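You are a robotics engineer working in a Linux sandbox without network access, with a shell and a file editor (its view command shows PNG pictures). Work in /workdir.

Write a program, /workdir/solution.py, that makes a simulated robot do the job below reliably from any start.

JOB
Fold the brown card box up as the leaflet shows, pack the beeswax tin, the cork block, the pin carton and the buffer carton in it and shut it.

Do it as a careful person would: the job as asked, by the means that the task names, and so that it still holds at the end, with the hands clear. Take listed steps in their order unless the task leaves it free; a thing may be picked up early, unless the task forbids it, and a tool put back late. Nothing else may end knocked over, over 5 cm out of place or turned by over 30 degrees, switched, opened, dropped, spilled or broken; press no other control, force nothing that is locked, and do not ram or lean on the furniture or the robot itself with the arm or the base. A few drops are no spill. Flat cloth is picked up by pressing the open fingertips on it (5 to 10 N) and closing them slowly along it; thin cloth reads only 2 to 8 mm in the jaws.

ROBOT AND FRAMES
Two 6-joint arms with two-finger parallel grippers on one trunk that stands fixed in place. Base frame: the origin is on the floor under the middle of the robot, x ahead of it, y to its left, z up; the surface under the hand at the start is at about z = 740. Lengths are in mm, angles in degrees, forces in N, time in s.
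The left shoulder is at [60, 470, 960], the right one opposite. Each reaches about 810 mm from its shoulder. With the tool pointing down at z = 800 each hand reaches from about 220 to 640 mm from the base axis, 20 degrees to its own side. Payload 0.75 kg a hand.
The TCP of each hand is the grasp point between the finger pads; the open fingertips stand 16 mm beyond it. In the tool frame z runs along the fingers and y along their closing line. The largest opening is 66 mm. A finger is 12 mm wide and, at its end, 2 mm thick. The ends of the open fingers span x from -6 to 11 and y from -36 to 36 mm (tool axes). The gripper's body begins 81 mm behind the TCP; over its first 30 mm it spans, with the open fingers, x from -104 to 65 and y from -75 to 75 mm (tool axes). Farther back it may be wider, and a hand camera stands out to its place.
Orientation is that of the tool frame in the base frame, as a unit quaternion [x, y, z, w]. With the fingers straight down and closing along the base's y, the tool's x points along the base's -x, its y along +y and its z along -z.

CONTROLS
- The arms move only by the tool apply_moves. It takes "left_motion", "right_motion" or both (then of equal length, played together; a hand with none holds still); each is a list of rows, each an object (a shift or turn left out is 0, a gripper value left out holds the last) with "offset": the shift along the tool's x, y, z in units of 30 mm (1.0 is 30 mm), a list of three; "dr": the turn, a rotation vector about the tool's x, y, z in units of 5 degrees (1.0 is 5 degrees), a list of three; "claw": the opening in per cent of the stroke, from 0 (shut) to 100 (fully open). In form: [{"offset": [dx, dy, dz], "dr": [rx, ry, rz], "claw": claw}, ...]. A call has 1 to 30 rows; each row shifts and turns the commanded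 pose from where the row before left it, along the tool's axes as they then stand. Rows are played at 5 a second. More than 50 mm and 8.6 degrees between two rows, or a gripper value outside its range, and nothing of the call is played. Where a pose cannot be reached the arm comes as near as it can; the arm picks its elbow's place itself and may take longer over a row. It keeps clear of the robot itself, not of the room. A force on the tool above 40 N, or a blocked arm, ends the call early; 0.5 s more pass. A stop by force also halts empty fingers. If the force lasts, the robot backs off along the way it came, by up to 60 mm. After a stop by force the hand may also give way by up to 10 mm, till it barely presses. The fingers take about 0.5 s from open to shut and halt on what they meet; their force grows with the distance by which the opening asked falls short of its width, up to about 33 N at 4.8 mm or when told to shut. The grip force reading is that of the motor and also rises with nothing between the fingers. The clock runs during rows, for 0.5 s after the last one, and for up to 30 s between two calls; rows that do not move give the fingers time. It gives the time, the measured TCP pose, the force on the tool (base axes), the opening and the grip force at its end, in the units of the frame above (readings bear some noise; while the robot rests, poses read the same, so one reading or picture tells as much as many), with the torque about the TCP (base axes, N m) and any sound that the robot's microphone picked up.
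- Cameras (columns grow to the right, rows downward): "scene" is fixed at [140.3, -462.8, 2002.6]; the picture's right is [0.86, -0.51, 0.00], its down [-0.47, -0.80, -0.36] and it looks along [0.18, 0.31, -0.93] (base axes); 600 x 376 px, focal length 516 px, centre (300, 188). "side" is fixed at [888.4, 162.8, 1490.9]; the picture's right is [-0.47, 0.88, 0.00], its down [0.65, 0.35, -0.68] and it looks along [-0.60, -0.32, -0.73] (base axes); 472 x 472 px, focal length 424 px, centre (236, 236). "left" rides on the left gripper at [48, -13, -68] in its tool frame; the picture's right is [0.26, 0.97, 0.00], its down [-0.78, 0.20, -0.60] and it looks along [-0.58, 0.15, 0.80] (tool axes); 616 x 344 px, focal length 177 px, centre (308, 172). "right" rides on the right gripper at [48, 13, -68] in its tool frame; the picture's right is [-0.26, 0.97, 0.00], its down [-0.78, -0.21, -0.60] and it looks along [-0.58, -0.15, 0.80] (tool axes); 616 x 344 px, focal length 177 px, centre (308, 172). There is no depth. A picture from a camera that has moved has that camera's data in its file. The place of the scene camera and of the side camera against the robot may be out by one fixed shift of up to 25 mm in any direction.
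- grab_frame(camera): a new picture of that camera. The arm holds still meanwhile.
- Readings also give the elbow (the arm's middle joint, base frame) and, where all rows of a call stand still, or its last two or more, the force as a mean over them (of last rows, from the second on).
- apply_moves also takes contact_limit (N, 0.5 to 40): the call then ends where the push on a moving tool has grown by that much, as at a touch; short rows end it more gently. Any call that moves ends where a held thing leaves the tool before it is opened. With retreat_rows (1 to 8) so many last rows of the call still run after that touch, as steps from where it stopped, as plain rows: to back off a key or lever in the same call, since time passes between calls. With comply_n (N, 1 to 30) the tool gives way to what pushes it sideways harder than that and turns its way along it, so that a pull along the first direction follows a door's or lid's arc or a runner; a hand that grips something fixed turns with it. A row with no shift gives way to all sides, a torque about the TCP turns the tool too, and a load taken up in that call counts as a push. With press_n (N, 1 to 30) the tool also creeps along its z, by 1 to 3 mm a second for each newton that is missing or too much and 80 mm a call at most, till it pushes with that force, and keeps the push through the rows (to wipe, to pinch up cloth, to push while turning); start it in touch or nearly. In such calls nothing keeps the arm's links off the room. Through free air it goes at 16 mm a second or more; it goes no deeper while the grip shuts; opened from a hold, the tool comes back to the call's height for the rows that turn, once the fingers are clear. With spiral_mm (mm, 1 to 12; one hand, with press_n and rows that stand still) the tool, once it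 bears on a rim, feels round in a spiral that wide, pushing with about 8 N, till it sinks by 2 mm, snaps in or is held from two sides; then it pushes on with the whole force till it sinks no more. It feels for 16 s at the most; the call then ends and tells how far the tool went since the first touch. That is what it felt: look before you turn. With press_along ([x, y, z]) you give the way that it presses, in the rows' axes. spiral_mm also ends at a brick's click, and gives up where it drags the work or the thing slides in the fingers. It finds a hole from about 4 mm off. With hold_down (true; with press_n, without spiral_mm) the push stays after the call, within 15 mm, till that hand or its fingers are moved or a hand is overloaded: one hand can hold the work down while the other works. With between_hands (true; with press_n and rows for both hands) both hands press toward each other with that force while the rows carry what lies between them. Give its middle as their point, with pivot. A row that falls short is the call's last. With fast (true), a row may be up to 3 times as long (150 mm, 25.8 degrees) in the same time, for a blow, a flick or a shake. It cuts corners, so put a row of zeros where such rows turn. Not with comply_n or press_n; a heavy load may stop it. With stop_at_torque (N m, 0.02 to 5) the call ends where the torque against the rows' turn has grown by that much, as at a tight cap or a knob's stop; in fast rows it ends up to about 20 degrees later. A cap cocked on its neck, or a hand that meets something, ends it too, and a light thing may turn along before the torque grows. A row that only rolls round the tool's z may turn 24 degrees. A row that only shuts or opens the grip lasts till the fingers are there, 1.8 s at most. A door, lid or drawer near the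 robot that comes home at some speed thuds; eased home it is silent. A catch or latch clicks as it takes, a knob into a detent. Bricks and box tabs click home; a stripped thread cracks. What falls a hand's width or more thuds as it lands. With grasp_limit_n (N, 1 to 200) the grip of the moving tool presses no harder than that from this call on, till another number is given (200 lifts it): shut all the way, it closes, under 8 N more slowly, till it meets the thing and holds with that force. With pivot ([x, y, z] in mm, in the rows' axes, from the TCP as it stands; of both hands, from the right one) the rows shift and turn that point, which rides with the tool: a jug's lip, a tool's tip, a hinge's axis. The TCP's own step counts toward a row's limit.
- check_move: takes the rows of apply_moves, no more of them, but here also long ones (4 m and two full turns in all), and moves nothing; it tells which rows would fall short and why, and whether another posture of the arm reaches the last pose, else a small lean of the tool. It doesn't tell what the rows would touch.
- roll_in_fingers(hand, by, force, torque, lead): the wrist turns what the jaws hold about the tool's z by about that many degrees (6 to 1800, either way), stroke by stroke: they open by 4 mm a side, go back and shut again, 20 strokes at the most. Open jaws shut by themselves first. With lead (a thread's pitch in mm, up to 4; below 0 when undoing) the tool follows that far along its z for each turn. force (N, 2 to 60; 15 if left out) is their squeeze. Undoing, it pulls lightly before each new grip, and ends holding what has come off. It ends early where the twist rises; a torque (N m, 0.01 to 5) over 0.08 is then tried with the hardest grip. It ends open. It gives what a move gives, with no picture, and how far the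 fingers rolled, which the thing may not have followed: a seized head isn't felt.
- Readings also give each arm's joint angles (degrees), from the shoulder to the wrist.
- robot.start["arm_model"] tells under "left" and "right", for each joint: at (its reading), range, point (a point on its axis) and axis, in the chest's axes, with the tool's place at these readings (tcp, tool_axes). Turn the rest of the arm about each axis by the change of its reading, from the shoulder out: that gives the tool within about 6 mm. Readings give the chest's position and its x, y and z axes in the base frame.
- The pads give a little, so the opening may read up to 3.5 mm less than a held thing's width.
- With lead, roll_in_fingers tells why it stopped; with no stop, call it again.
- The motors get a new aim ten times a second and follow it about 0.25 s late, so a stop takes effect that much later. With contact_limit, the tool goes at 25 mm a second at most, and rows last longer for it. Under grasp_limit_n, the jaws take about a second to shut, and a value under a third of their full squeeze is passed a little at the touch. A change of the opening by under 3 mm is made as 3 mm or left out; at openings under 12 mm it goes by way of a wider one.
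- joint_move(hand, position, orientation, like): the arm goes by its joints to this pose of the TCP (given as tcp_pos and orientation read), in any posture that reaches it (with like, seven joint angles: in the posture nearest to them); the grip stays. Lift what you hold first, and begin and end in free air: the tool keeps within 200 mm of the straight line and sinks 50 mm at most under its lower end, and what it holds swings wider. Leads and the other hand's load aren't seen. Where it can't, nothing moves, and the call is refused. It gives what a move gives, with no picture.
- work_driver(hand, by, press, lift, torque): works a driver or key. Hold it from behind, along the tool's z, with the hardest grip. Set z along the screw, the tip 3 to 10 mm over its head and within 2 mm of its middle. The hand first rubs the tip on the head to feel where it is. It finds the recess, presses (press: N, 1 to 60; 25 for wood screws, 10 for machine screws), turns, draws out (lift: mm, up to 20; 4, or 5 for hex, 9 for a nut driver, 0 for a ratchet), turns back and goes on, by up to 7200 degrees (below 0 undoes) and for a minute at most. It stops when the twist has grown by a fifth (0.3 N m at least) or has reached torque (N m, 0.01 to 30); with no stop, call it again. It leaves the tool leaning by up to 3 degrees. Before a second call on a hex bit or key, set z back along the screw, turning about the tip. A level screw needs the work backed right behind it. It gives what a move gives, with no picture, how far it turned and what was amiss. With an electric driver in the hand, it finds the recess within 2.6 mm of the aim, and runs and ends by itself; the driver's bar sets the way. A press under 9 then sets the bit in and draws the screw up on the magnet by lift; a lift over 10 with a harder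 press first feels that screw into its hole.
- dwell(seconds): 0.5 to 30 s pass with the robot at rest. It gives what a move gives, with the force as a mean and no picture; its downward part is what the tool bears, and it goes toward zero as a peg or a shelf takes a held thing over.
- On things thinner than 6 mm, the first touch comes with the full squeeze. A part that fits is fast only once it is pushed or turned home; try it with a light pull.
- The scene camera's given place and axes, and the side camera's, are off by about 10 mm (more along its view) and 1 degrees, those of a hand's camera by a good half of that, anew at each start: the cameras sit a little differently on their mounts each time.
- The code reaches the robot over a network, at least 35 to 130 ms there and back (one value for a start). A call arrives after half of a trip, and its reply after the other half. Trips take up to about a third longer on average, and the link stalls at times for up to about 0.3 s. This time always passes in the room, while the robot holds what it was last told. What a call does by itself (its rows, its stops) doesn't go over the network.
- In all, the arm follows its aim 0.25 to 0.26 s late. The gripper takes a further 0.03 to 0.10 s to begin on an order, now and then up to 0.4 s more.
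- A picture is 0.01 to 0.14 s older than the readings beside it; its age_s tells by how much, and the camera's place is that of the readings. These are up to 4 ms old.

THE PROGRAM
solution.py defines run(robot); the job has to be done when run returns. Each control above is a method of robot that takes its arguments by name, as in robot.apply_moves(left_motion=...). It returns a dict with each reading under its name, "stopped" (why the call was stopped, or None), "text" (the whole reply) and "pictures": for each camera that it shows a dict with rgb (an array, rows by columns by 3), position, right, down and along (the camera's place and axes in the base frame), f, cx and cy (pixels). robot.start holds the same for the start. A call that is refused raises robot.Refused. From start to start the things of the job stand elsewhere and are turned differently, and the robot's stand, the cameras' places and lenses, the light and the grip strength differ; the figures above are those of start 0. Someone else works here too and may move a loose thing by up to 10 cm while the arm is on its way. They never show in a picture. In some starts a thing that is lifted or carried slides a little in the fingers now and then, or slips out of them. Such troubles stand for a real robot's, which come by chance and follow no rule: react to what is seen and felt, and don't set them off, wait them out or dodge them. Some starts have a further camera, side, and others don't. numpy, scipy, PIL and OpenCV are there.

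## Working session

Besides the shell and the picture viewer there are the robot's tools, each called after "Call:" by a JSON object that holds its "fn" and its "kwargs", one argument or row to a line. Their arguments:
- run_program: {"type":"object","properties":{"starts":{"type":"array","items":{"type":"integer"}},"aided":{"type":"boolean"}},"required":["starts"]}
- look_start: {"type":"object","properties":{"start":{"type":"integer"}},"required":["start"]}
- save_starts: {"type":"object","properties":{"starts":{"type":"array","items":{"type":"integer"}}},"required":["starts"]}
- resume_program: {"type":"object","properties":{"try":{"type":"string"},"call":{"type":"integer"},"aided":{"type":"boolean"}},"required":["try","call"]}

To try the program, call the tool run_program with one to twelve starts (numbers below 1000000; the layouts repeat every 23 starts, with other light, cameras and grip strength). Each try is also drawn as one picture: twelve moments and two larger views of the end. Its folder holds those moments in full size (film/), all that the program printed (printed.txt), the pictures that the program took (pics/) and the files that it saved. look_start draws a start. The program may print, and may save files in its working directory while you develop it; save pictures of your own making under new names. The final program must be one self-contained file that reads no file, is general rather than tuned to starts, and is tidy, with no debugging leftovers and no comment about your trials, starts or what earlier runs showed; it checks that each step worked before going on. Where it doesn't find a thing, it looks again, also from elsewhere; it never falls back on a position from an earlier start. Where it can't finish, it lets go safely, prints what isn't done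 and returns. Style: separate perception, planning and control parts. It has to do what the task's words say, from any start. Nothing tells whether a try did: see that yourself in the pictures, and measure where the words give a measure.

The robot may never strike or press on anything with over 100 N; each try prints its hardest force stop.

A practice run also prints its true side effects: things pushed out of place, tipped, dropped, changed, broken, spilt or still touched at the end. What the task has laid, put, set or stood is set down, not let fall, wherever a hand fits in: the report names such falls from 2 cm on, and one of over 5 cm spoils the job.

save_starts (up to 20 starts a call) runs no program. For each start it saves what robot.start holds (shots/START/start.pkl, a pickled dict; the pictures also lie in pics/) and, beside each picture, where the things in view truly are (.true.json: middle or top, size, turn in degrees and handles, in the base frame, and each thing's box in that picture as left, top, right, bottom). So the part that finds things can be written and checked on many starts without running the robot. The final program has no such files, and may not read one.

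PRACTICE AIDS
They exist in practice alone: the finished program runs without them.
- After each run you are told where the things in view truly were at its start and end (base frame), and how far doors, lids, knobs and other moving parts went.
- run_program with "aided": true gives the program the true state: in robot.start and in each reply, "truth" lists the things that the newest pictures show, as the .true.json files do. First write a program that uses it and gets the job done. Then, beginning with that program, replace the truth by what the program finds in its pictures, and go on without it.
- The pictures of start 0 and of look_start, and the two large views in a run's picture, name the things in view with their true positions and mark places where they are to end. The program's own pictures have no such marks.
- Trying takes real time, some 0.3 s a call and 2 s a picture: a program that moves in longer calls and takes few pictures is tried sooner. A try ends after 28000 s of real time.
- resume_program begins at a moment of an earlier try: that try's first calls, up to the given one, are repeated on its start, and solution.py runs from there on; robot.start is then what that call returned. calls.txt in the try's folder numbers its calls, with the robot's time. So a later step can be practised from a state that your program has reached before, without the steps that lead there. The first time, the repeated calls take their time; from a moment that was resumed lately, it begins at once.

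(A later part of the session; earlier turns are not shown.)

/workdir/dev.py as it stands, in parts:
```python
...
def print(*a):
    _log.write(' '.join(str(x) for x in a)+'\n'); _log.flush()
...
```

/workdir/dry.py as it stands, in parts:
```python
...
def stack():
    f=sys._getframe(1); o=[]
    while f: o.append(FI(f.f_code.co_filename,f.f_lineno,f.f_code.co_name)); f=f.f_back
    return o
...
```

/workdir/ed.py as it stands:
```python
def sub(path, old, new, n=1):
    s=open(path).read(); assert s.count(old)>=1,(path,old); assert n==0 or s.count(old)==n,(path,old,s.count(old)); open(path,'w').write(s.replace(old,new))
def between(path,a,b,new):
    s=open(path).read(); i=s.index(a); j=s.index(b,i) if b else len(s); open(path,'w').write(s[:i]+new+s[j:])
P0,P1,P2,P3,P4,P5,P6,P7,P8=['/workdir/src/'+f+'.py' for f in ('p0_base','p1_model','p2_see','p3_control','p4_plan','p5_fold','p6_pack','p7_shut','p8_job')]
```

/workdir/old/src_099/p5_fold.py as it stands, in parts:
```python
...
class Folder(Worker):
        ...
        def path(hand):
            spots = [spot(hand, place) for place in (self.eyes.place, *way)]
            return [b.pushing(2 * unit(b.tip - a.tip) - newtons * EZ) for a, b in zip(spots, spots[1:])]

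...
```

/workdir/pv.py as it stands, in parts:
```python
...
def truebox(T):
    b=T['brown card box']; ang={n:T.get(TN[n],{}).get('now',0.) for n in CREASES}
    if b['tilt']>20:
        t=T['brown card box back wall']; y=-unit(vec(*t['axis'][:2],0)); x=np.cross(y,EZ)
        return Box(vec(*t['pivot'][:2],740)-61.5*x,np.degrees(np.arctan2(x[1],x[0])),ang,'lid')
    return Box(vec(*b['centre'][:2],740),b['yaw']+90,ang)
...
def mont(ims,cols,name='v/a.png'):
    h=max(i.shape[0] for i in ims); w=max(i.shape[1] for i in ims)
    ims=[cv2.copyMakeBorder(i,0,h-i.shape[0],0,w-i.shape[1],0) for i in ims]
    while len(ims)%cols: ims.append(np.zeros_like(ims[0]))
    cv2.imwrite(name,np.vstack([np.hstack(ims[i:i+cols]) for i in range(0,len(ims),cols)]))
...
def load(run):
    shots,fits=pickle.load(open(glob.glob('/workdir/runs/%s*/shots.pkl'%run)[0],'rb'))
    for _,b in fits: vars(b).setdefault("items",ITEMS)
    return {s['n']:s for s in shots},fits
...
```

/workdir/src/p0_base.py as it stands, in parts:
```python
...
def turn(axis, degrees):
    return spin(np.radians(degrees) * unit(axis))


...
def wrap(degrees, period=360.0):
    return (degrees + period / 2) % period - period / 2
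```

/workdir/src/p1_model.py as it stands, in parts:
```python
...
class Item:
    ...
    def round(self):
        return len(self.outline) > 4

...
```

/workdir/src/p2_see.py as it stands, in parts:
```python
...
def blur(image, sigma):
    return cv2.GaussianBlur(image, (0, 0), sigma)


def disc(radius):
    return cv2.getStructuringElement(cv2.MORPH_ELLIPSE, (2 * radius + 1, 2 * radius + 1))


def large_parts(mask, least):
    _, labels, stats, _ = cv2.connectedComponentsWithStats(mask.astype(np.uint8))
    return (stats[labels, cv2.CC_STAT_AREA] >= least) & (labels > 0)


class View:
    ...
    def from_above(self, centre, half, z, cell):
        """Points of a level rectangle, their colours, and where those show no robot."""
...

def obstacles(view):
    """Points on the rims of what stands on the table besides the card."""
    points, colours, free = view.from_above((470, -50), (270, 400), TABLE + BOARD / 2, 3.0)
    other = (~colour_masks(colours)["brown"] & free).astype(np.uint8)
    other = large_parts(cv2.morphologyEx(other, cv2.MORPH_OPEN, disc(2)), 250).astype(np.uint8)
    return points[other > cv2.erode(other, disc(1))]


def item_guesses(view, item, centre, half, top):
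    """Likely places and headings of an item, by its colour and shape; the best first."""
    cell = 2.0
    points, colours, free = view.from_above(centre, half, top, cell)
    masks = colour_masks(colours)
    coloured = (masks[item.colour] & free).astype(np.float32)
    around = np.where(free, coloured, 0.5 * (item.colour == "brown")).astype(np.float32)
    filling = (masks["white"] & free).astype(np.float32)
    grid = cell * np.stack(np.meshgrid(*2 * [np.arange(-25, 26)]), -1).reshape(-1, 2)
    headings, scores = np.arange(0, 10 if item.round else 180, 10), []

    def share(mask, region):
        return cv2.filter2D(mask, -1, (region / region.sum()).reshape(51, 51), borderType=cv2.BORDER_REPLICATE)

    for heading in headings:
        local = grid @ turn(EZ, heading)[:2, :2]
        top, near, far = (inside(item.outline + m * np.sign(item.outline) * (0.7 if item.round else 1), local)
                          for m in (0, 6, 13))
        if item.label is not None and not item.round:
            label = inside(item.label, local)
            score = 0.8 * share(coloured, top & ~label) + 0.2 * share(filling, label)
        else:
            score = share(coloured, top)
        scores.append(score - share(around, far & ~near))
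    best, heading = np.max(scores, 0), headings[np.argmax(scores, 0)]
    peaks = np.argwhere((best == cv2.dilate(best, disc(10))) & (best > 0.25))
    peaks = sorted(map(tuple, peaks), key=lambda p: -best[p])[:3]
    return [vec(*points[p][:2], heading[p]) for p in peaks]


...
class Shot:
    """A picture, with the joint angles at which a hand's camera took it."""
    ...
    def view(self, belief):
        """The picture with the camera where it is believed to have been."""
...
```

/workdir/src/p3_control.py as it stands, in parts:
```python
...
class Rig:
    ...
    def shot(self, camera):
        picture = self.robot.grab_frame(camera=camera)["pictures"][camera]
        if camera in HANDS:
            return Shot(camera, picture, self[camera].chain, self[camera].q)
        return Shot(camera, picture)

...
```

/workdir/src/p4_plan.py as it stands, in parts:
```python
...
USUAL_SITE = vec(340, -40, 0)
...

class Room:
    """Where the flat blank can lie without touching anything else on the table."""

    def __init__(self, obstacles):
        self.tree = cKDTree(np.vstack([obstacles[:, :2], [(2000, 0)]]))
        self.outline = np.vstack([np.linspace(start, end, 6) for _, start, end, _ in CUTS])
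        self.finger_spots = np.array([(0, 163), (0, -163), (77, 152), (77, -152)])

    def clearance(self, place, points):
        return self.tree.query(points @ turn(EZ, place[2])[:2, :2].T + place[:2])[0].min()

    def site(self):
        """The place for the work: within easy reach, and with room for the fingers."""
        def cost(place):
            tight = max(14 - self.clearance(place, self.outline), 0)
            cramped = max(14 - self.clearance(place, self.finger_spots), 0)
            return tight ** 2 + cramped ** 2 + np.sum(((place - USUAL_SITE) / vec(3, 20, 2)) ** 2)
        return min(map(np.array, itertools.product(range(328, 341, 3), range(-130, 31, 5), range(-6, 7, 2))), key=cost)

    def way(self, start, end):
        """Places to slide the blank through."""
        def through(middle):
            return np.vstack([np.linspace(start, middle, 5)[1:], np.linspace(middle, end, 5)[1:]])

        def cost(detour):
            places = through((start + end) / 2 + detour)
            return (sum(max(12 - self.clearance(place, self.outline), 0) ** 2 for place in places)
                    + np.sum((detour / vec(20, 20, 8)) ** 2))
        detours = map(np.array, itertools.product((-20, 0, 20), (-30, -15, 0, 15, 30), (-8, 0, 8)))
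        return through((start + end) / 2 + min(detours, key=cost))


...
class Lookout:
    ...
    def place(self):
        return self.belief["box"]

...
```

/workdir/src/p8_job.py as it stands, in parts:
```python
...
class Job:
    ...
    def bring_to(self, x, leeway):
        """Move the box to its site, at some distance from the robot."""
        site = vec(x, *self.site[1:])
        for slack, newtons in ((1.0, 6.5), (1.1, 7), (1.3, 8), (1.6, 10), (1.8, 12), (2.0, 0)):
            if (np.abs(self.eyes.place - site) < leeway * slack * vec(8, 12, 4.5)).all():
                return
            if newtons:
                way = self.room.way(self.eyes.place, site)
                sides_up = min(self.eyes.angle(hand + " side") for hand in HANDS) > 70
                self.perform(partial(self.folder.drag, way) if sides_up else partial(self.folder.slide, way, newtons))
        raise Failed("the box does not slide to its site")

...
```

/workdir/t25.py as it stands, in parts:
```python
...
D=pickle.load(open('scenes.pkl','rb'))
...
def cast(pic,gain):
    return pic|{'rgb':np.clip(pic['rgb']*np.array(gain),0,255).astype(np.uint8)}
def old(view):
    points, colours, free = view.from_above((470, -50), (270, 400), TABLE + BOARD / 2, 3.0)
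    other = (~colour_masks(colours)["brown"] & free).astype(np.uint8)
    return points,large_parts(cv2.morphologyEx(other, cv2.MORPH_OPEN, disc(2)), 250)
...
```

View /workdir/v/a.png

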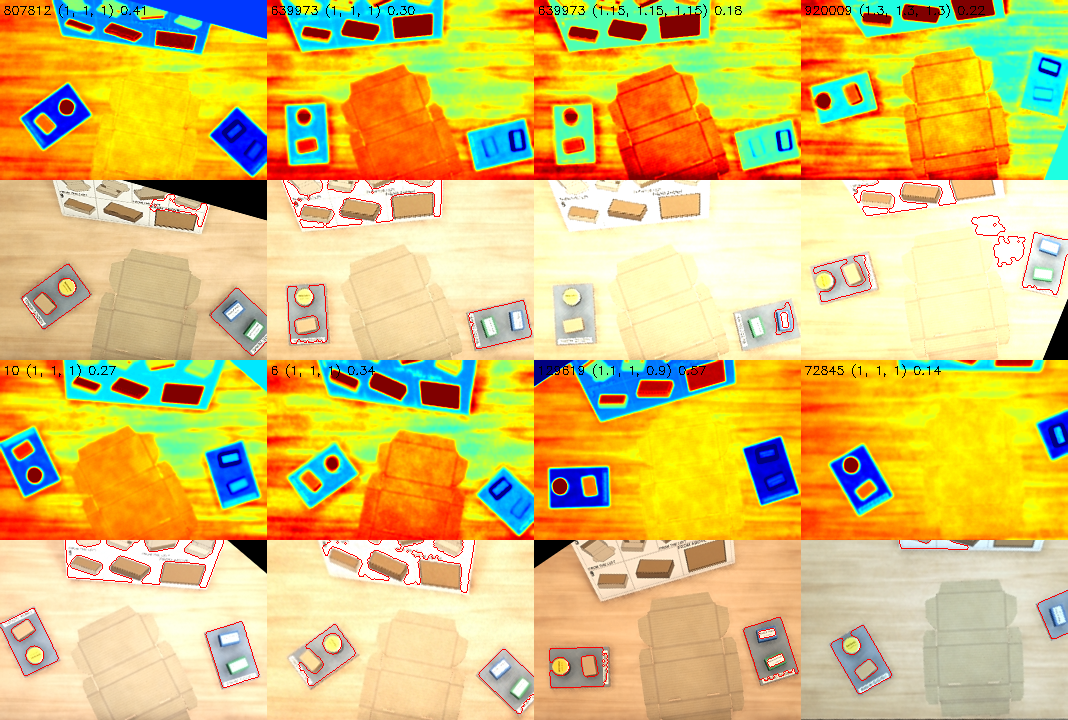

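```bash
cd /workdir; python3 - <<'E'
from ed import *
between(P2,'def obstacles(view):','def item_guesses','''def obstacles(view):
    """Points on the rims of what lies on the table besides the card. Glare is as cool in colour, but has no rim."""
    points, colours, free = view.from_above((470, -50), (270, 400), TABLE + BOARD / 2, 3.0)
    red, _, blue = cv2.split(np.log(blur(colours, 0.7) + 10))
    warmth = red - blue
    cool = ((warmth < np.median(warmth[free]) - 0.17) & free).astype(np.uint8)
    rims = cv2.morphologyEx(warmth, cv2.MORPH_GRADIENT, disc(2)) > 0.16
    return points[large_parts(large_parts(cv2.morphologyEx(cool, cv2.MORPH_OPEN, disc(1)), 250) & rims, 30)]


''')
sub(P4,'''class Room:''','''def overreach(place):
    """By how much a place is too far to the right, or turned too far that way, for the left hand."""
    return max(-112 - place[1] - 4.5 * min(place[2], 0), 0)


class Room:''')
between(P4,'        def cost(place):\n            tight','    def way(self','''        def cost(place):
            tight = max(14 - self.clearance(place, self.outline), 0)
            cramped = max(14 - self.clearance(place, self.finger_spots), 0)
            return tight ** 2 + cramped ** 2 + np.sum(((place - USUAL_SITE) / vec(3, 20, 2)) ** 2)
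        places = map(np.array, itertools.product(range(328, 341, 3), range(-110, 31, 5), range(-6, 7, 2)))
        return min((place for place in places if not overreach(place)), key=cost)

''')
sub(P8,'''            if (np.abs(self.eyes.place - site) < leeway * slack * vec(8, 12, 4.5)).all():
                return
''','''            near = (np.abs(self.eyes.place - site) < leeway * slack * vec(8, 12, 4.5)).all()
            if near and overreach(self.eyes.place) < 10 * leeway * slack:
                return
''')
E
cat ed.py | head -20; cat > t27.py <<'E'
from t25 import *
G=pickle.load(open('G.pkl','rb')); pts=None; R={}
def truth(l):
    S,T=shot(l); out=[]
    for k,t in T.items():
        if 'board' in k:
            g=np.stack(np.meshgrid(*[np.linspace(-s/2,s/2,60) for s in t['size'][:2]]),-1).reshape(-1,2); out.append(g@turn(EZ,t['yaw'])[:2,:2].T+t['centre'][:2])
    return Room(np.vstack(out+[np.zeros((0,2))])),len(out)
for gain in eval(sys.argv[1]):
    res=collections.defaultdict(list); fps=[]
    for start,(pic,b,parked) in D.items():
        if not parked: continue
        v=Shot('scene',cast(pic,gain)).view(b); l=start%23
        if l not in R: pts=old(v)[0]; R[l]=Room(pts[G[l]>0]),truth(l)
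        ob=obstacles(v); site=Room(ob).site(); r,(rb,n)=R[l]
        z=ob[(ob[:,0]>225)&(ob[:,0]<630)&(ob[:,1]>-300)&(ob[:,1]<210)]
        fp=(r.tree.query(z[:,:2])[0]>25).sum()
        if fp: fps.append((start,fp))
        res[l].append('%d,%d,%d:%d/%d/%d'%(*site,min(r.clearance(site,r.outline),99),min(rb.clearance(site,r.outline),99),min(rb.clearance(site,r.finger_spots),99)))
    print(gain,fps)
    for l in sorted(res): print(l,R[l][1][1],' '.join(sorted(set(res[l]))))
E
python3 t27.py "[(1,1,1)]"
```

```text
def sub(path, old, new, n=1):
    s=open(path).read(); assert s.count(old)>=1,(path,old); assert n==0 or s.count(old)==n,(path,old,s.count(old)); open(path,'w').write(s.replace(old,new))
def between(path,a,b,new):
    s=open(path).read(); i=s.index(a); j=s.index(b,i) if b else len(s); open(path,'w').write(s[:i]+new+s[j:])
P0,P1,P2,P3,P4,P5,P6,P7,P8=['/workdir/src/'+f+'.py' for f in ('p0_base','p1_model','p2_see','p3_control','p4_plan','p5_fold','p6_pack','p7_shut','p8_job')]
(1, 1, 1) [(653721, np.int64(21)), (639973, np.int64(7)), (109255, np.int64(83)), (460006, np.int64(70)), (4601, np.int64(76)), (690008, np.int64(54)), (67, np.int64(87)), (66, np.int64(3)), (230005, np.int64(87)), (64, np.int64(71)), (61, np.int64(18)), (56, np.int64(15)), (54, np.int64(69)), (53, np.int64(78)), (52, np.int64(69)), (51, np.int64(81)), (47, np.int64(65)), (43, np.int64(1)), (41, np.int64(83)), (38, np.int64(16)), (37, np.int64(3)), (33, np.int64(70)), (31, np.int64(78)), (29, np.int64(63)), (28, np.int64(81)), (24, np.int64(67)), (8, np.int64(88)), (18, np.int64(64)), (6, np.int64(57)), (21, np.int64(79))]
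0 1 340,-55,0:31/97/95
1 2 337,-60,2:12/11/9 337,-65,2:12/16/13
2 1 340,-40,0:27/23/38
3 1 340,-40,0:18/70/66
4 1 340,-100,-2:28/21/14 340,-100,0:29/21/11
5 1 337,-40,0:12/73/59 337,-45,-2:12/67/55
6 1 328,-75,-6:12/9/19 328,-85,-4:17/13/22 331,-75,-6:13/10/21 331,-80,-6:15/14/25 331,-85,-2:13/10/18
7 1 340,-40,0:18/75/64
8 2 337,-15,-2:15/16/12 337,-20,-2:14/11/11
9 1 340,-45,0:20/13/10 340,-50,0:25/18/15
10 2 337,-25,0:15/42/48 337,-30,0:15/47/51 337,-40,0:15/57/58
11 1 340,10,2:13/10/47
12 1 340,-40,0:32/27/36
13 2 340,-75,0:16/12/12
14 2 334,-100,0:13/41/41 337,-100,0:10/40/40
15 2 331,-75,4:12/51/38 334,-90,4:11/61/53 334,-95,4:13/56/51
16 1 340,-60,0:15/64/51
17 1 340,-40,0:39/32/47
18 1 328,-60,-6:18/20/11
19 0 340,-30,0:17/99/99
20 1 337,-10,2:15/64/60 337,-15,2:15/69/65
21 2 340,-40,0:12/54/44 340,-55,0:15/44/29
22 1 340,-30,0:27/24/12
```

```bash
cd /workdir; cat > t26.py <<'E'
from t25 import *
ims=[]
for start,gain in eval(sys.argv[1]):
    pic,b,_=D[start]; v=Shot('scene',cast(pic,gain)).view(b)
    pts,col,free=v.from_above((470,-50),(270,400),TABLE+BOARD/2,3.0); ob=obstacles(v); room=Room(ob); site=room.site()
    im=np.clip(col,0,255).astype(np.uint8)[...,::-1].copy()
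    def put(P,c):
        for p in P: im[min(int((p[1]+450)/3+.5),266),max(int((p[0]-200)/3+.5),0)]=c
    put(ob,(0,0,255)); put(np.vstack([room.outline,room.finger_spots])@turn(EZ,site[2])[:2,:2].T+site[:2],(255,0,0))
    im=np.ascontiguousarray(im.transpose(1,0,2)[::-1,::-1]); cv2.putText(im,'%d %s %s'%(start,gain,site),(3,174),0,0.35,(0,0,0),1); ims.append(im)
mont(ims,4)
E
python3 t26.py "[(s,(1,1,1)) for s in (109255,4601,67,33,807812,639973,72845,61,6,8,64,37)]"
```

```text
(no output)
```

View /workdir/v/a.png

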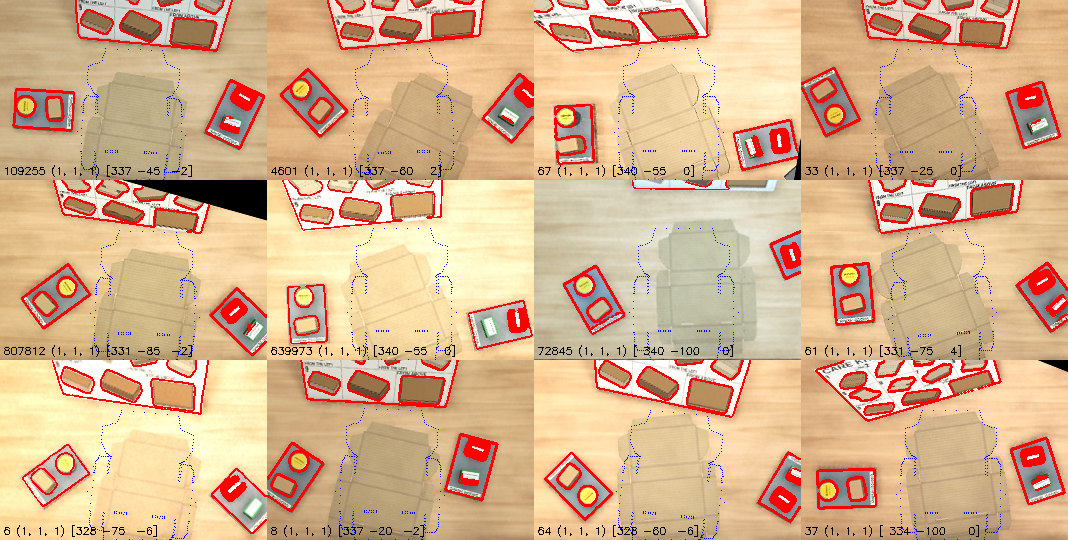

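```bash
cd /workdir; python3 - <<'E'
from pv import *
ims=[]
for s in (6,14,18,21):
    S,T=shot(s); P=S['pictures']
    ims.append(cv2.resize(P['scene']['rgb'][...,::-1],(540,338)))
mont(ims,2)
E
for r in 105_start807812 105_start109255; do grep -n "force\|stop" runs/$r/log.txt | head -5 | cut -c1-300; done
```

```text
27:#22 slide:128 L(121.3,118.1,4.1) e(-0.4,2.0,0.6) P(1,-1,0) R(143.9,-75.9,2.1) e(-1.1,1.7,0.5) P(-2,-1,-4)  | box=320,-90,-2 stopped in row 2 (left hand): the force on the tool passed its limit at 40 N (the readings are from after the stop); the commanded pose is now the measured one
28:  PRINT Interrupted: stopped in row 2 (left hand): the force on the tool passed its limit at 40 N (the readings are from after the stop); the commanded pose is now the mea
25:#20 slide:128 L(109.1,108.3,5.1) e(-0.9,-0.3,0.3) P(-1,0,-0) R(125.8,-71.9,5.0) e(-3.1,1.4,1.6) P(-1,-3,1)  | box=300,-44,-4 stopped in row 2 (right hand): the force on the tool passed its limit at 40 N (the readings are from after the stop); the commanded pose is now the measured one
26:  PRINT Interrupted: stopped in row 2 (right hand): the force on the tool passed its limit at 40 N (the readings are from after the stop); the commanded pose is now the me
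```

View /workdir/v/a.png

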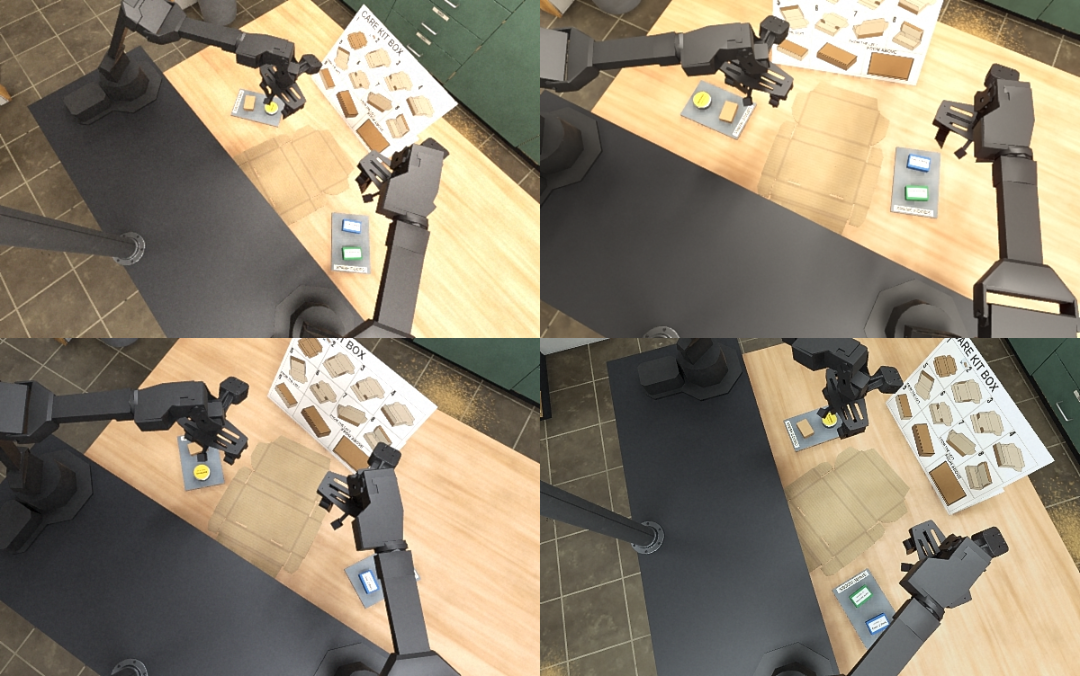

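```bash
cd /workdir; ./S 105_start807812 "^==\|FIT\|PRINT" 75 | head -30; sed -n 14,34p runs/105_start807812/log.txt | cut -c1-200; sed -n 14,30p runs/105_start109255/log.txt | cut -c1-200; grep -A14 "^#22 " runs/105_start807812/text.txt | cut -c1-250
```

```text
##### 105_start807812
== 0 find the blank @ 0 t=0 real=0 
== 1 calibrate @ 9 t=24 real=25 (331,-90,-2)
  PRINT Interrupted: stopped in row 2 (left hand): the force on the tool pa
  FIT 99 0.64 255 base (317,-95,-2) off(-3.0,-5.1,-0.0)  
  FIT 101 0.64 265 base (326,-93,-3) off(-1.5,-4.2,0.1)  
== 2 fold the left side up @ 58 t=86 real=92 
  FIT 118 0.66 291 base (325,-95,-4) off(-4.8,-4.8,-0.0) LS=88(-0) LFE=-18(
== 3 fold the right side up @ 78 t=152 real=147 
  FIT 140 0.69 322 base (328,-92,-3) off(-5.1,-5.4,-0.1) LS=88(-0) RS=90(+0
== 4 fold the left front ear in @ 98 t=218 real=201 
  FIT 142 0.69 325 base (343,-91,-2) off(-5.3,-5.2,-0.2) LS=86(-0) RS=87(+0
  FIT 138 0.69 318 base (343,-91,-2) off(-5.2,-4.6,-0.3) LS=86(+0) RS=87(+0
== 5 fold the right front ear in @ 128 t=302 real=281 
  FIT 137 0.68 319 base (342,-90,-2) off(-5.3,-5.1,-0.4) LS=86(+0) RS=87(+1
== 6 fold the front wall up @ 145 t=365 real=338 
  FIT 135 0.69 307 base (342,-88,-5) off(-5.5,-5.1,-0.0) LS=87(-0) RS=91(+0
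== 7 bend the wall top @ 162 t=435 real=407 
  FIT 136 0.69 316 base (354,-89,-2) off(-5.6,-5.3,-0.8) LS=86(-0) RS=87(+0
  FIT 139 0.70 310 base (355,-89,-2) off(-5.1,-6.0,-0.9) LS=86(+0) RS=87(+1
== 8 roll the inner wall in @ 189 t=520 real=475 
  FIT 124 0.73 259 base (356,-88,-2) off(-5.2,-5.1,-0.8) LBE=-19(-0) RBE=-2
== 9 fold the left back ear in @ 212 t=559 real=518 
  FIT 123 0.73 259 base (331,-91,-2) off(-6.1,-5.0,-0.3) LBE=-19(-0) RBE=-2
  FIT 120 0.71 261 base (332,-89,-2) off(-5.4,-5.0,-0.2) LBE=88(+0) RBE=-24
== 10 fold the right back ear in @ 241 t=638 real=592 
  FIT 118 0.71 256 base (331,-90,-2) off(-5.7,-5.0,-0.3) LBE=88(-0) RBE=89(
== 11 fold the back wall up @ 257 t=700 real=645 
  FIT 111 0.71 245 lid (254,-90,-2) off(-4.7,-4.6,-0.5) LBE=88(+1) RBE=88(+
== 12 fold the left wing in @ 274 t=768 real=710 
#10 approach:37 L(80.7,86.4,76.6) e(0.7,-1.6,-1.4) P(4,-3,-0) R(80.0,-88.6,78.0) e(0.0,-0.6,-0.0) P(-1,0,-2)  |  
#11 hand_shot:118 pic left |  
#12 hand_shot:118 pic right |  
  gl 79 0.69 186 base (265,-88,-10) off(-3.8,-4.7,0.5)  
#13 slide:123 L(80.6,89.1,17.1) e(0.6,1.1,0.1) P(-1,0,-1) R(80.5,-87.9,17.8) e(0.5,0.1,0.8) P(0,-1,-1)  |  
#14 slide:125 L(77.5,90.7,2.9) e(-2.5,2.7,-0.1) P(3,-5,-14) R(77.3,-91.2,1.9) e(-2.7,-3.2,-1.1) P(3,6,-16)  |  
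#15 slide:125 L(76.4,91.5,3.5) e(-1.1,0.9,0.6) P(-6,4,-2) R(77.2,-91.1,2.3) e(-0.1,0.1,0.4) P(-2,-3,-3)  |  
#16 slide:128 L(95.8,106.5,5.8) e(11.3,10.8,2.3) P(3,-2,-1) R(87.4,-84.4,2.0) e(-1.5,2.5,-0.3) P(6,5,-10)  | box=278,-80,-10 
#17 slide:128 L(94.6,109.9,3.7) e(3.7,7.3,-2.2) P(-5,5,-1) R(94.8,-84.3,2.1) e(-3.3,4.5,0.2) P(5,0,-9)  | box=283,-82,-9 
#18 slide:128 L(100.5,110.7,3.1) e(3.4,4.3,-0.5) P(7,-4,-9) R(105.2,-84.5,2.0) e(-2.4,3.2,-0.1) P(7,4,-10)  | box=290,-85,-7 
#19 slide:128 L(104.6,111.9,3.1) e(1.3,2.7,-0.1) P(6,-4,-10) R(115.2,-82.8,1.7) e(-1.7,2.8,-0.4) P(5,4,-12)  | box=297,-87,-6 
#20 slide:128 L(109.8,113.2,3.2) e(0.4,1.8,0.2) P(5,-2,-10) R(124.9,-81.0,1.6) e(-1.4,1.8,-0.1) P(6,5,-13)  | box=304,-88,-5 
#21 slide:128 L(115.4,115.5,3.5) e(-0.2,1.8,0.2) P(4,-2,-9) R(135.0,-78.5,1.6) e(-0.7,1.6,0.0) P(6,5,-11)  | box=312,-89,-3 
#22 slide:128 L(121.3,118.1,4.1) e(-0.4,2.0,0.6) P(1,-1,0) R(143.9,-75.9,2.1) e(-1.1,1.7,0.5) P(-2,-1,-4)  | box=320,-90,-2 stopped in row 2 (left hand): the force on the tool passed its limit at 40 N
  PRINT Interrupted: stopped in row 2 (left hand): the force on the tool passed its limit at 40 N (the readings are from after the stop); the commanded pose is now the mea
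#23 let_go:65 L(118.2,135.2,52.4) e(-1.2,0.4,-4.0) P(-4,4,3)  |  
#24 lift:33 L(117.3,136.1,145.7) e(-2.0,1.3,-4.3) P(-1,0,2)  |  
#25 let_go:65 R(144.1,-95.0,50.2) e(-2.0,-2.0,-4.1) P(-2,-2,2)  |  
#26 lift:33 R(144.6,-94.2,149.1) e(-1.4,-1.3,-0.9) P(0,0,2)  |  
#27 hover:111 L(12.3,140.0,172.0) e(-2.8,-0.6,-3.0) P(-4,4,1) R(21.4,-139.0,174.0) e(-3.5,0.2,-1.0) P(-4,-3,1)  |  
#28 hover:115 L(12.6,140.3,172.4) e(-2.5,-0.3,-2.6) P(2,0,1)  |  
#10 approach:37 L(80.7,87.8,78.0) e(0.7,-0.2,0.0) P(2,-3,-1) R(79.3,-87.8,77.8) e(-0.7,0.2,-0.2) P(-1,0,-1)  |  
#11 hand_shot:118 pic left |  
#12 hand_shot:118 pic right |  
  gl 84 0.68 199 base (267,-46,-9) off(5.7,-0.1,-0.1)  
#13 slide:123 L(78.6,87.8,16.2) e(-1.4,-0.2,-0.8) P(0,1,-2) R(80.1,-88.9,16.2) e(0.1,-0.9,-0.8) P(1,1,-1)  |  
#14 slide:125 L(77.2,90.2,4.6) e(-2.8,2.2,1.6) P(5,-6,-15) R(78.8,-91.2,3.2) e(-1.2,-3.2,0.2) P(2,5,-14)  |  
#15 slide:125 L(76.9,90.7,5.1) e(-0.3,0.5,0.5) P(-5,5,-2) R(78.5,-91.0,3.4) e(-0.4,0.2,0.2) P(-2,-3,-1)  |  
#16 slide:128 L(87.4,95.2,5.1) e(5.1,2.8,-0.0) P(7,-4,-10) R(87.3,-88.1,3.4) e(0.1,1.2,0.0) P(5,3,-8)  | box=269,-46,-9 
#17 slide:128 L(92.1,98.4,5.0) e(2.8,1.2,-0.1) P(5,0,-8) R(97.1,-84.6,3.4) e(-0.5,1.4,0.0) P(6,3,-9)  | box=276,-46,-7 
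#18 slide:128 L(98.5,101.9,4.7) e(2.3,1.0,-0.2) P(4,0,-9) R(108.2,-80.6,3.3) e(0.1,1.2,-0.1) P(4,5,-9)  | box=285,-45,-6 
#19 slide:128 L(103.6,105.5,4.8) e(0.5,0.8,0.0) P(3,0,-9) R(118.3,-76.7,3.3) e(-0.3,0.7,0.0) P(5,5,-9)  | box=293,-45,-4 
#20 slide:128 L(109.1,108.3,5.1) e(-0.9,-0.3,0.3) P(-1,0,-0) R(125.8,-71.9,5.0) e(-3.1,1.4,1.6) P(-1,-3,1)  | box=300,-44,-4 stopped in row 2 (right hand): the force on the tool passed its limit at 40
  PRINT Interrupted: stopped in row 2 (right hand): the force on the tool passed its limit at 40 N (the readings are from after the stop); the commanded pose is now the me
#21 let_go:65 L(105.5,124.1,54.8) e(-2.2,-1.2,-2.5) P(-4,3,2)  | box=299,-44,-4 
#22 lift:33 L(105.8,125.1,146.5) e(-1.9,-0.2,-3.5) P(0,0,2)  |  
#23 let_go:65 R(126.9,-91.7,54.2) e(-0.3,-2.7,-3.0) P(-3,-2,1)  |  
#24 lift:33 R(126.8,-90.8,145.9) e(-0.4,-1.8,-4.1) P(0,0,3)  |  
#22 time: 40.7
left_tcp_pos: [409.7, 16.9, 755.9]
left_orientation: [0.004, 0.99, -0.144, -0.006]
left_wrist_force: [-1.0, 0.8, -0.1]
left_moment: [-0.08, -0.04, 0.05]
left_grip_width: 0.0
left_grasp_force: 0.0
left_joint angles: [48.4, 51.5, 0.0, 69.1, 15.5, 48.3, 38.7]
left_elbow: [241.0, 267.0, 1100.1]
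right_tcp_pos: [403.0, -189.5, 762.8]
right_orientation: [0.061, 0.981, 0.181, 0.018]
right_wrist_force: [2.3, 0.1, 4.4]
right_moment: [-0.04, 0.14, 0.06]
right_grip_width: 0.0
right_grasp_force: 23.3
```

```bash
cd /workdir; grep -il "hardest\|force" runs/*/printed.txt | tail -5; cat runs/105_start807812/printed.txt | tail -5; sed -n 18,26p runs/105_start807812/calls.txt | cut -c1-400; grep -l "passed its limit at 40" runs/*/log.txt runs/*/printed.txt | tail -30; grep -h "passed its limit at 40" runs/0[7-9]*/log.txt runs/1*/log.txt | grep -v PRINT | cut -c1-170 | tail -30
```

```text
runs/003_start0/printed.txt
runs/027_start18/printed.txt
runs/100_start460006/printed.txt
runs/100_start46004/printed.txt
18 36.2 s apply_moves
19 37.4 s apply_moves
20 38.4 s apply_moves
21 39.4 s apply_moves
22 40.7 s apply_moves
23 42.3 s apply_moves
24 43.8 s apply_moves
25 45.4 s apply_moves
26 46.9 s apply_moves
runs/027_start18/log.txt
runs/043_start18/log.txt
runs/070_start0/log.txt
runs/070_start13/log.txt
runs/071_start0/log.txt
runs/071_start11/log.txt
runs/071_start13/log.txt
runs/073_start11/log.txt
runs/073_start4/log.txt
runs/074_start0/log.txt
runs/076_start0/log.txt
runs/078_start0/log.txt
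runs/087_start28/log.txt
runs/103_start460006/log.txt
runs/105_start109255/log.txt
runs/105_start807812/log.txt
runs/100_start460006/printed.txt
#13 slide:93 L(80.6,112.2,3.4) e(-6.4,-6.0,0.4) P(1,-3,-1) R(71.1,-64.0,3.5) e(4.4,-13.4,0.5) P(-1,-1,0)  | box=332,-72,3 stopped in row 7 (right hand): the force on the 
== FAILED stopped in row 7 (right hand): the force on the tool passed its limit at 40 N (the readings are from after the stop); the commanded pose is now the measured one
#130 roll_inne:241 R(-47.1,-39.2,49.8) e(2.1,0.2,19.8) P(3,1,-5) w39.8  | box=350,-87,3 LS=77 RS=78 LFE=121 RFE=122 FW=96 WT=58 IW=14 stopped in row 22 (right hand): the 
== FAILED stopped in row 22 (right hand): the force on the tool passed its limit at 40 N (the readings are from after the stop); the commanded pose is now the measured on
#170 roll_inne:275 R(-45.5,-39.1,51.7) e(5.2,0.9,18.8) P(4,4,-7) w37.5  | box=347,-54,1 LS=72 LFE=120 RFE=120 FW=98 WT=10 IW=68 stopped in row 23 (right hand): the force 
#202 roll_inne:275 R(-45.7,-39.5,52.7) e(5.0,0.5,19.7) P(2,4,-6) w38.0  | LFE=110 RFE=110 FW=96 WT=9 IW=70 stopped in row 21 (right hand): the force on the tool passed it
#180 roll_inne:275 R(-50.0,-39.3,55.0) e(0.7,0.7,22.0) P(3,3,-5) w40.9  | box=351,11,5 LFE=111 RFE=110 FW=96 WT=9 IW=66 stopped in row 21 (right hand): the force on the t
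#197 roll_inne:276 R(-46.4,-39.0,53.4) e(1.6,1.0,38.4) P(2,2,-7) w37.0  |  stopped in row 2 (right hand): the force on the tool passed its limit at 40 N (the readings are
#170 roll_inne:275 R(-51.3,-38.4,54.4) e(-0.6,1.6,21.4) P(3,3,-6) w41.9  | LFE=110 RFE=111 FW=96 WT=10 IW=65 stopped in row 22 (right hand): the force on the tool passed 
#172 roll_inne:277 R(-66.7,-37.1,45.4) e(-11.3,2.9,20.5) P(3,2,-9) w35.2  | box=355,12,6 LFE=103 RFE=104 WT=32 IW=92 stopped in row 2 (right hand): the force on the tool 
#189 roll_inne:277 R(-68.9,-40.8,44.5) e(-10.4,-0.8,13.3) P(2,1,-5) w34.5  | box=355,15,6 LFE=117 RFE=117 stopped in row 4 (right hand): the force on the tool passed its 
#89 scoop:147 L(-1.5,46.2,5.9) e(-1.5,1.2,2.9) P(1,-1,0) R(-1.4,-112.2,7.7) e(-1.4,5.0,2.0) P(0,0,-0)  | box=345,-97,-3 stopped in row 5 (left hand): the force on the too
#160 roll_inne:276 R(-73.0,-38.5,43.1) e(-17.6,1.5,18.3) P(-1,-1,-5) w37.4  | box=350,-52,1 LS=90 RS=90 LFE=103 RFE=103 FW=57 WT=36 IW=88 stopped in row 10 (right hand): 
#176 roll_inne:276 R(-72.0,-39.2,42.9) e(-16.7,0.8,18.1) P(-1,-1,-1) w37.8  | box=350,-50,0 LS=91 RS=91 LFE=116 RFE=113 FW=58 WT=36 IW=88 stopped in row 9 (right hand): t
#148 roll_inne:282 R(-54.2,-38.0,47.9) e(-7.2,2.0,11.7) P(2,2,-5) w38.8  | box=353,-55,1 LS=78 RS=78 WT=22 stopped in row 2 (right hand): the force on the tool passed its
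#154 roll_inne:286 R(-46.6,-39.4,37.3) e(4.3,0.6,18.9) P(-2,-1,-5) w38.4  | LS=89 RS=89 LFE=89 RFE=89 IW=16 stopped in row 2 (right hand): the force on the tool passed it
#268 slide:120 L(172.8,74.8,4.5) e(-1.6,0.2,0.5) P(-3,1,-4) R(173.2,-67.9,5.7) e(-7.3,1.4,1.7) P(1,1,-0)  | box=271,-45,-4/t43 stopped in row 8 (right hand): the force on
#20 press:112 L(105.6,105.3,3.5) e(-3.2,-2.2,-0.2) P(-2,0,-3) R(121.4,-73.3,2.3) e(-5.8,-0.6,1.1) P(-1,-1,0)  | box=306,-82,-7 stopped in row 2 (right hand): the force on
#20 slide:128 L(109.1,108.3,5.1) e(-0.9,-0.3,0.3) P(-1,0,-0) R(125.8,-71.9,5.0) e(-3.1,1.4,1.6) P(-1,-3,1)  | box=300,-44,-4 stopped in row 2 (right hand): the force on t
#22 slide:128 L(121.3,118.1,4.1) e(-0.4,2.0,0.6) P(1,-1,0) R(143.9,-75.9,2.1) e(-1.1,1.7,0.5) P(-2,-1,-4)  | box=320,-90,-2 stopped in row 2 (left hand): the force on the
```

```bash
cd /workdir; python3 - <<'E'
from ed import *
sub(P4,"np.linspace(start, end, 6) for _, start, end, _ in CUTS])","np.linspace(start, end, int(np.linalg.norm(end - start) / 15) + 2)\n                                  for _, start, end, _ in CUTS])")
E
python3 - <<'E'
import sys; sys.path.insert(0,'/workdir')
from pv import *
for l in range(23):
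    b=truebox(shot(l)[1]); print(l,b.origin[:2],round(wrap(b.heading,180)),end='; ')
E
./R "upto=2"; python3 -c "print([23*k+5 for k in range(5000,5006)]+[23*k+6 for k in range(5000,5006)])"
```

```text
0 [328. -99.] 7; 1 [257. -84.] -25; 2 [389.  21.] -6; 3 [317. -69.] -16; 4 [ 364. -168.] 2; 5 [261. -46.] -9; 6 [269. -83.] -11; 7 [319. -68.] -2; 8 [290.   7.] -13; 9 [ 337. -117.] 9; 10 [280. -70.] 26; 11 [370.  13.] 23; 12 [367. -39.] -22; 13 [ 313. -140.] 30; 14 [ 322. -123.] 8; 15 [314. -58.] 20; 16 [361. -98.] 20; 17 [394. -70.] 19; 18 [319. -54.] 5; 19 [401.   5.] -2; 20 [342.   4.] 26; 21 [281. -66.] 20; 22 [354.  11.] -29; [115005, 115028, 115051, 115074, 115097, 115120, 115006, 115029, 115052, 115075, 115098, 115121]
```

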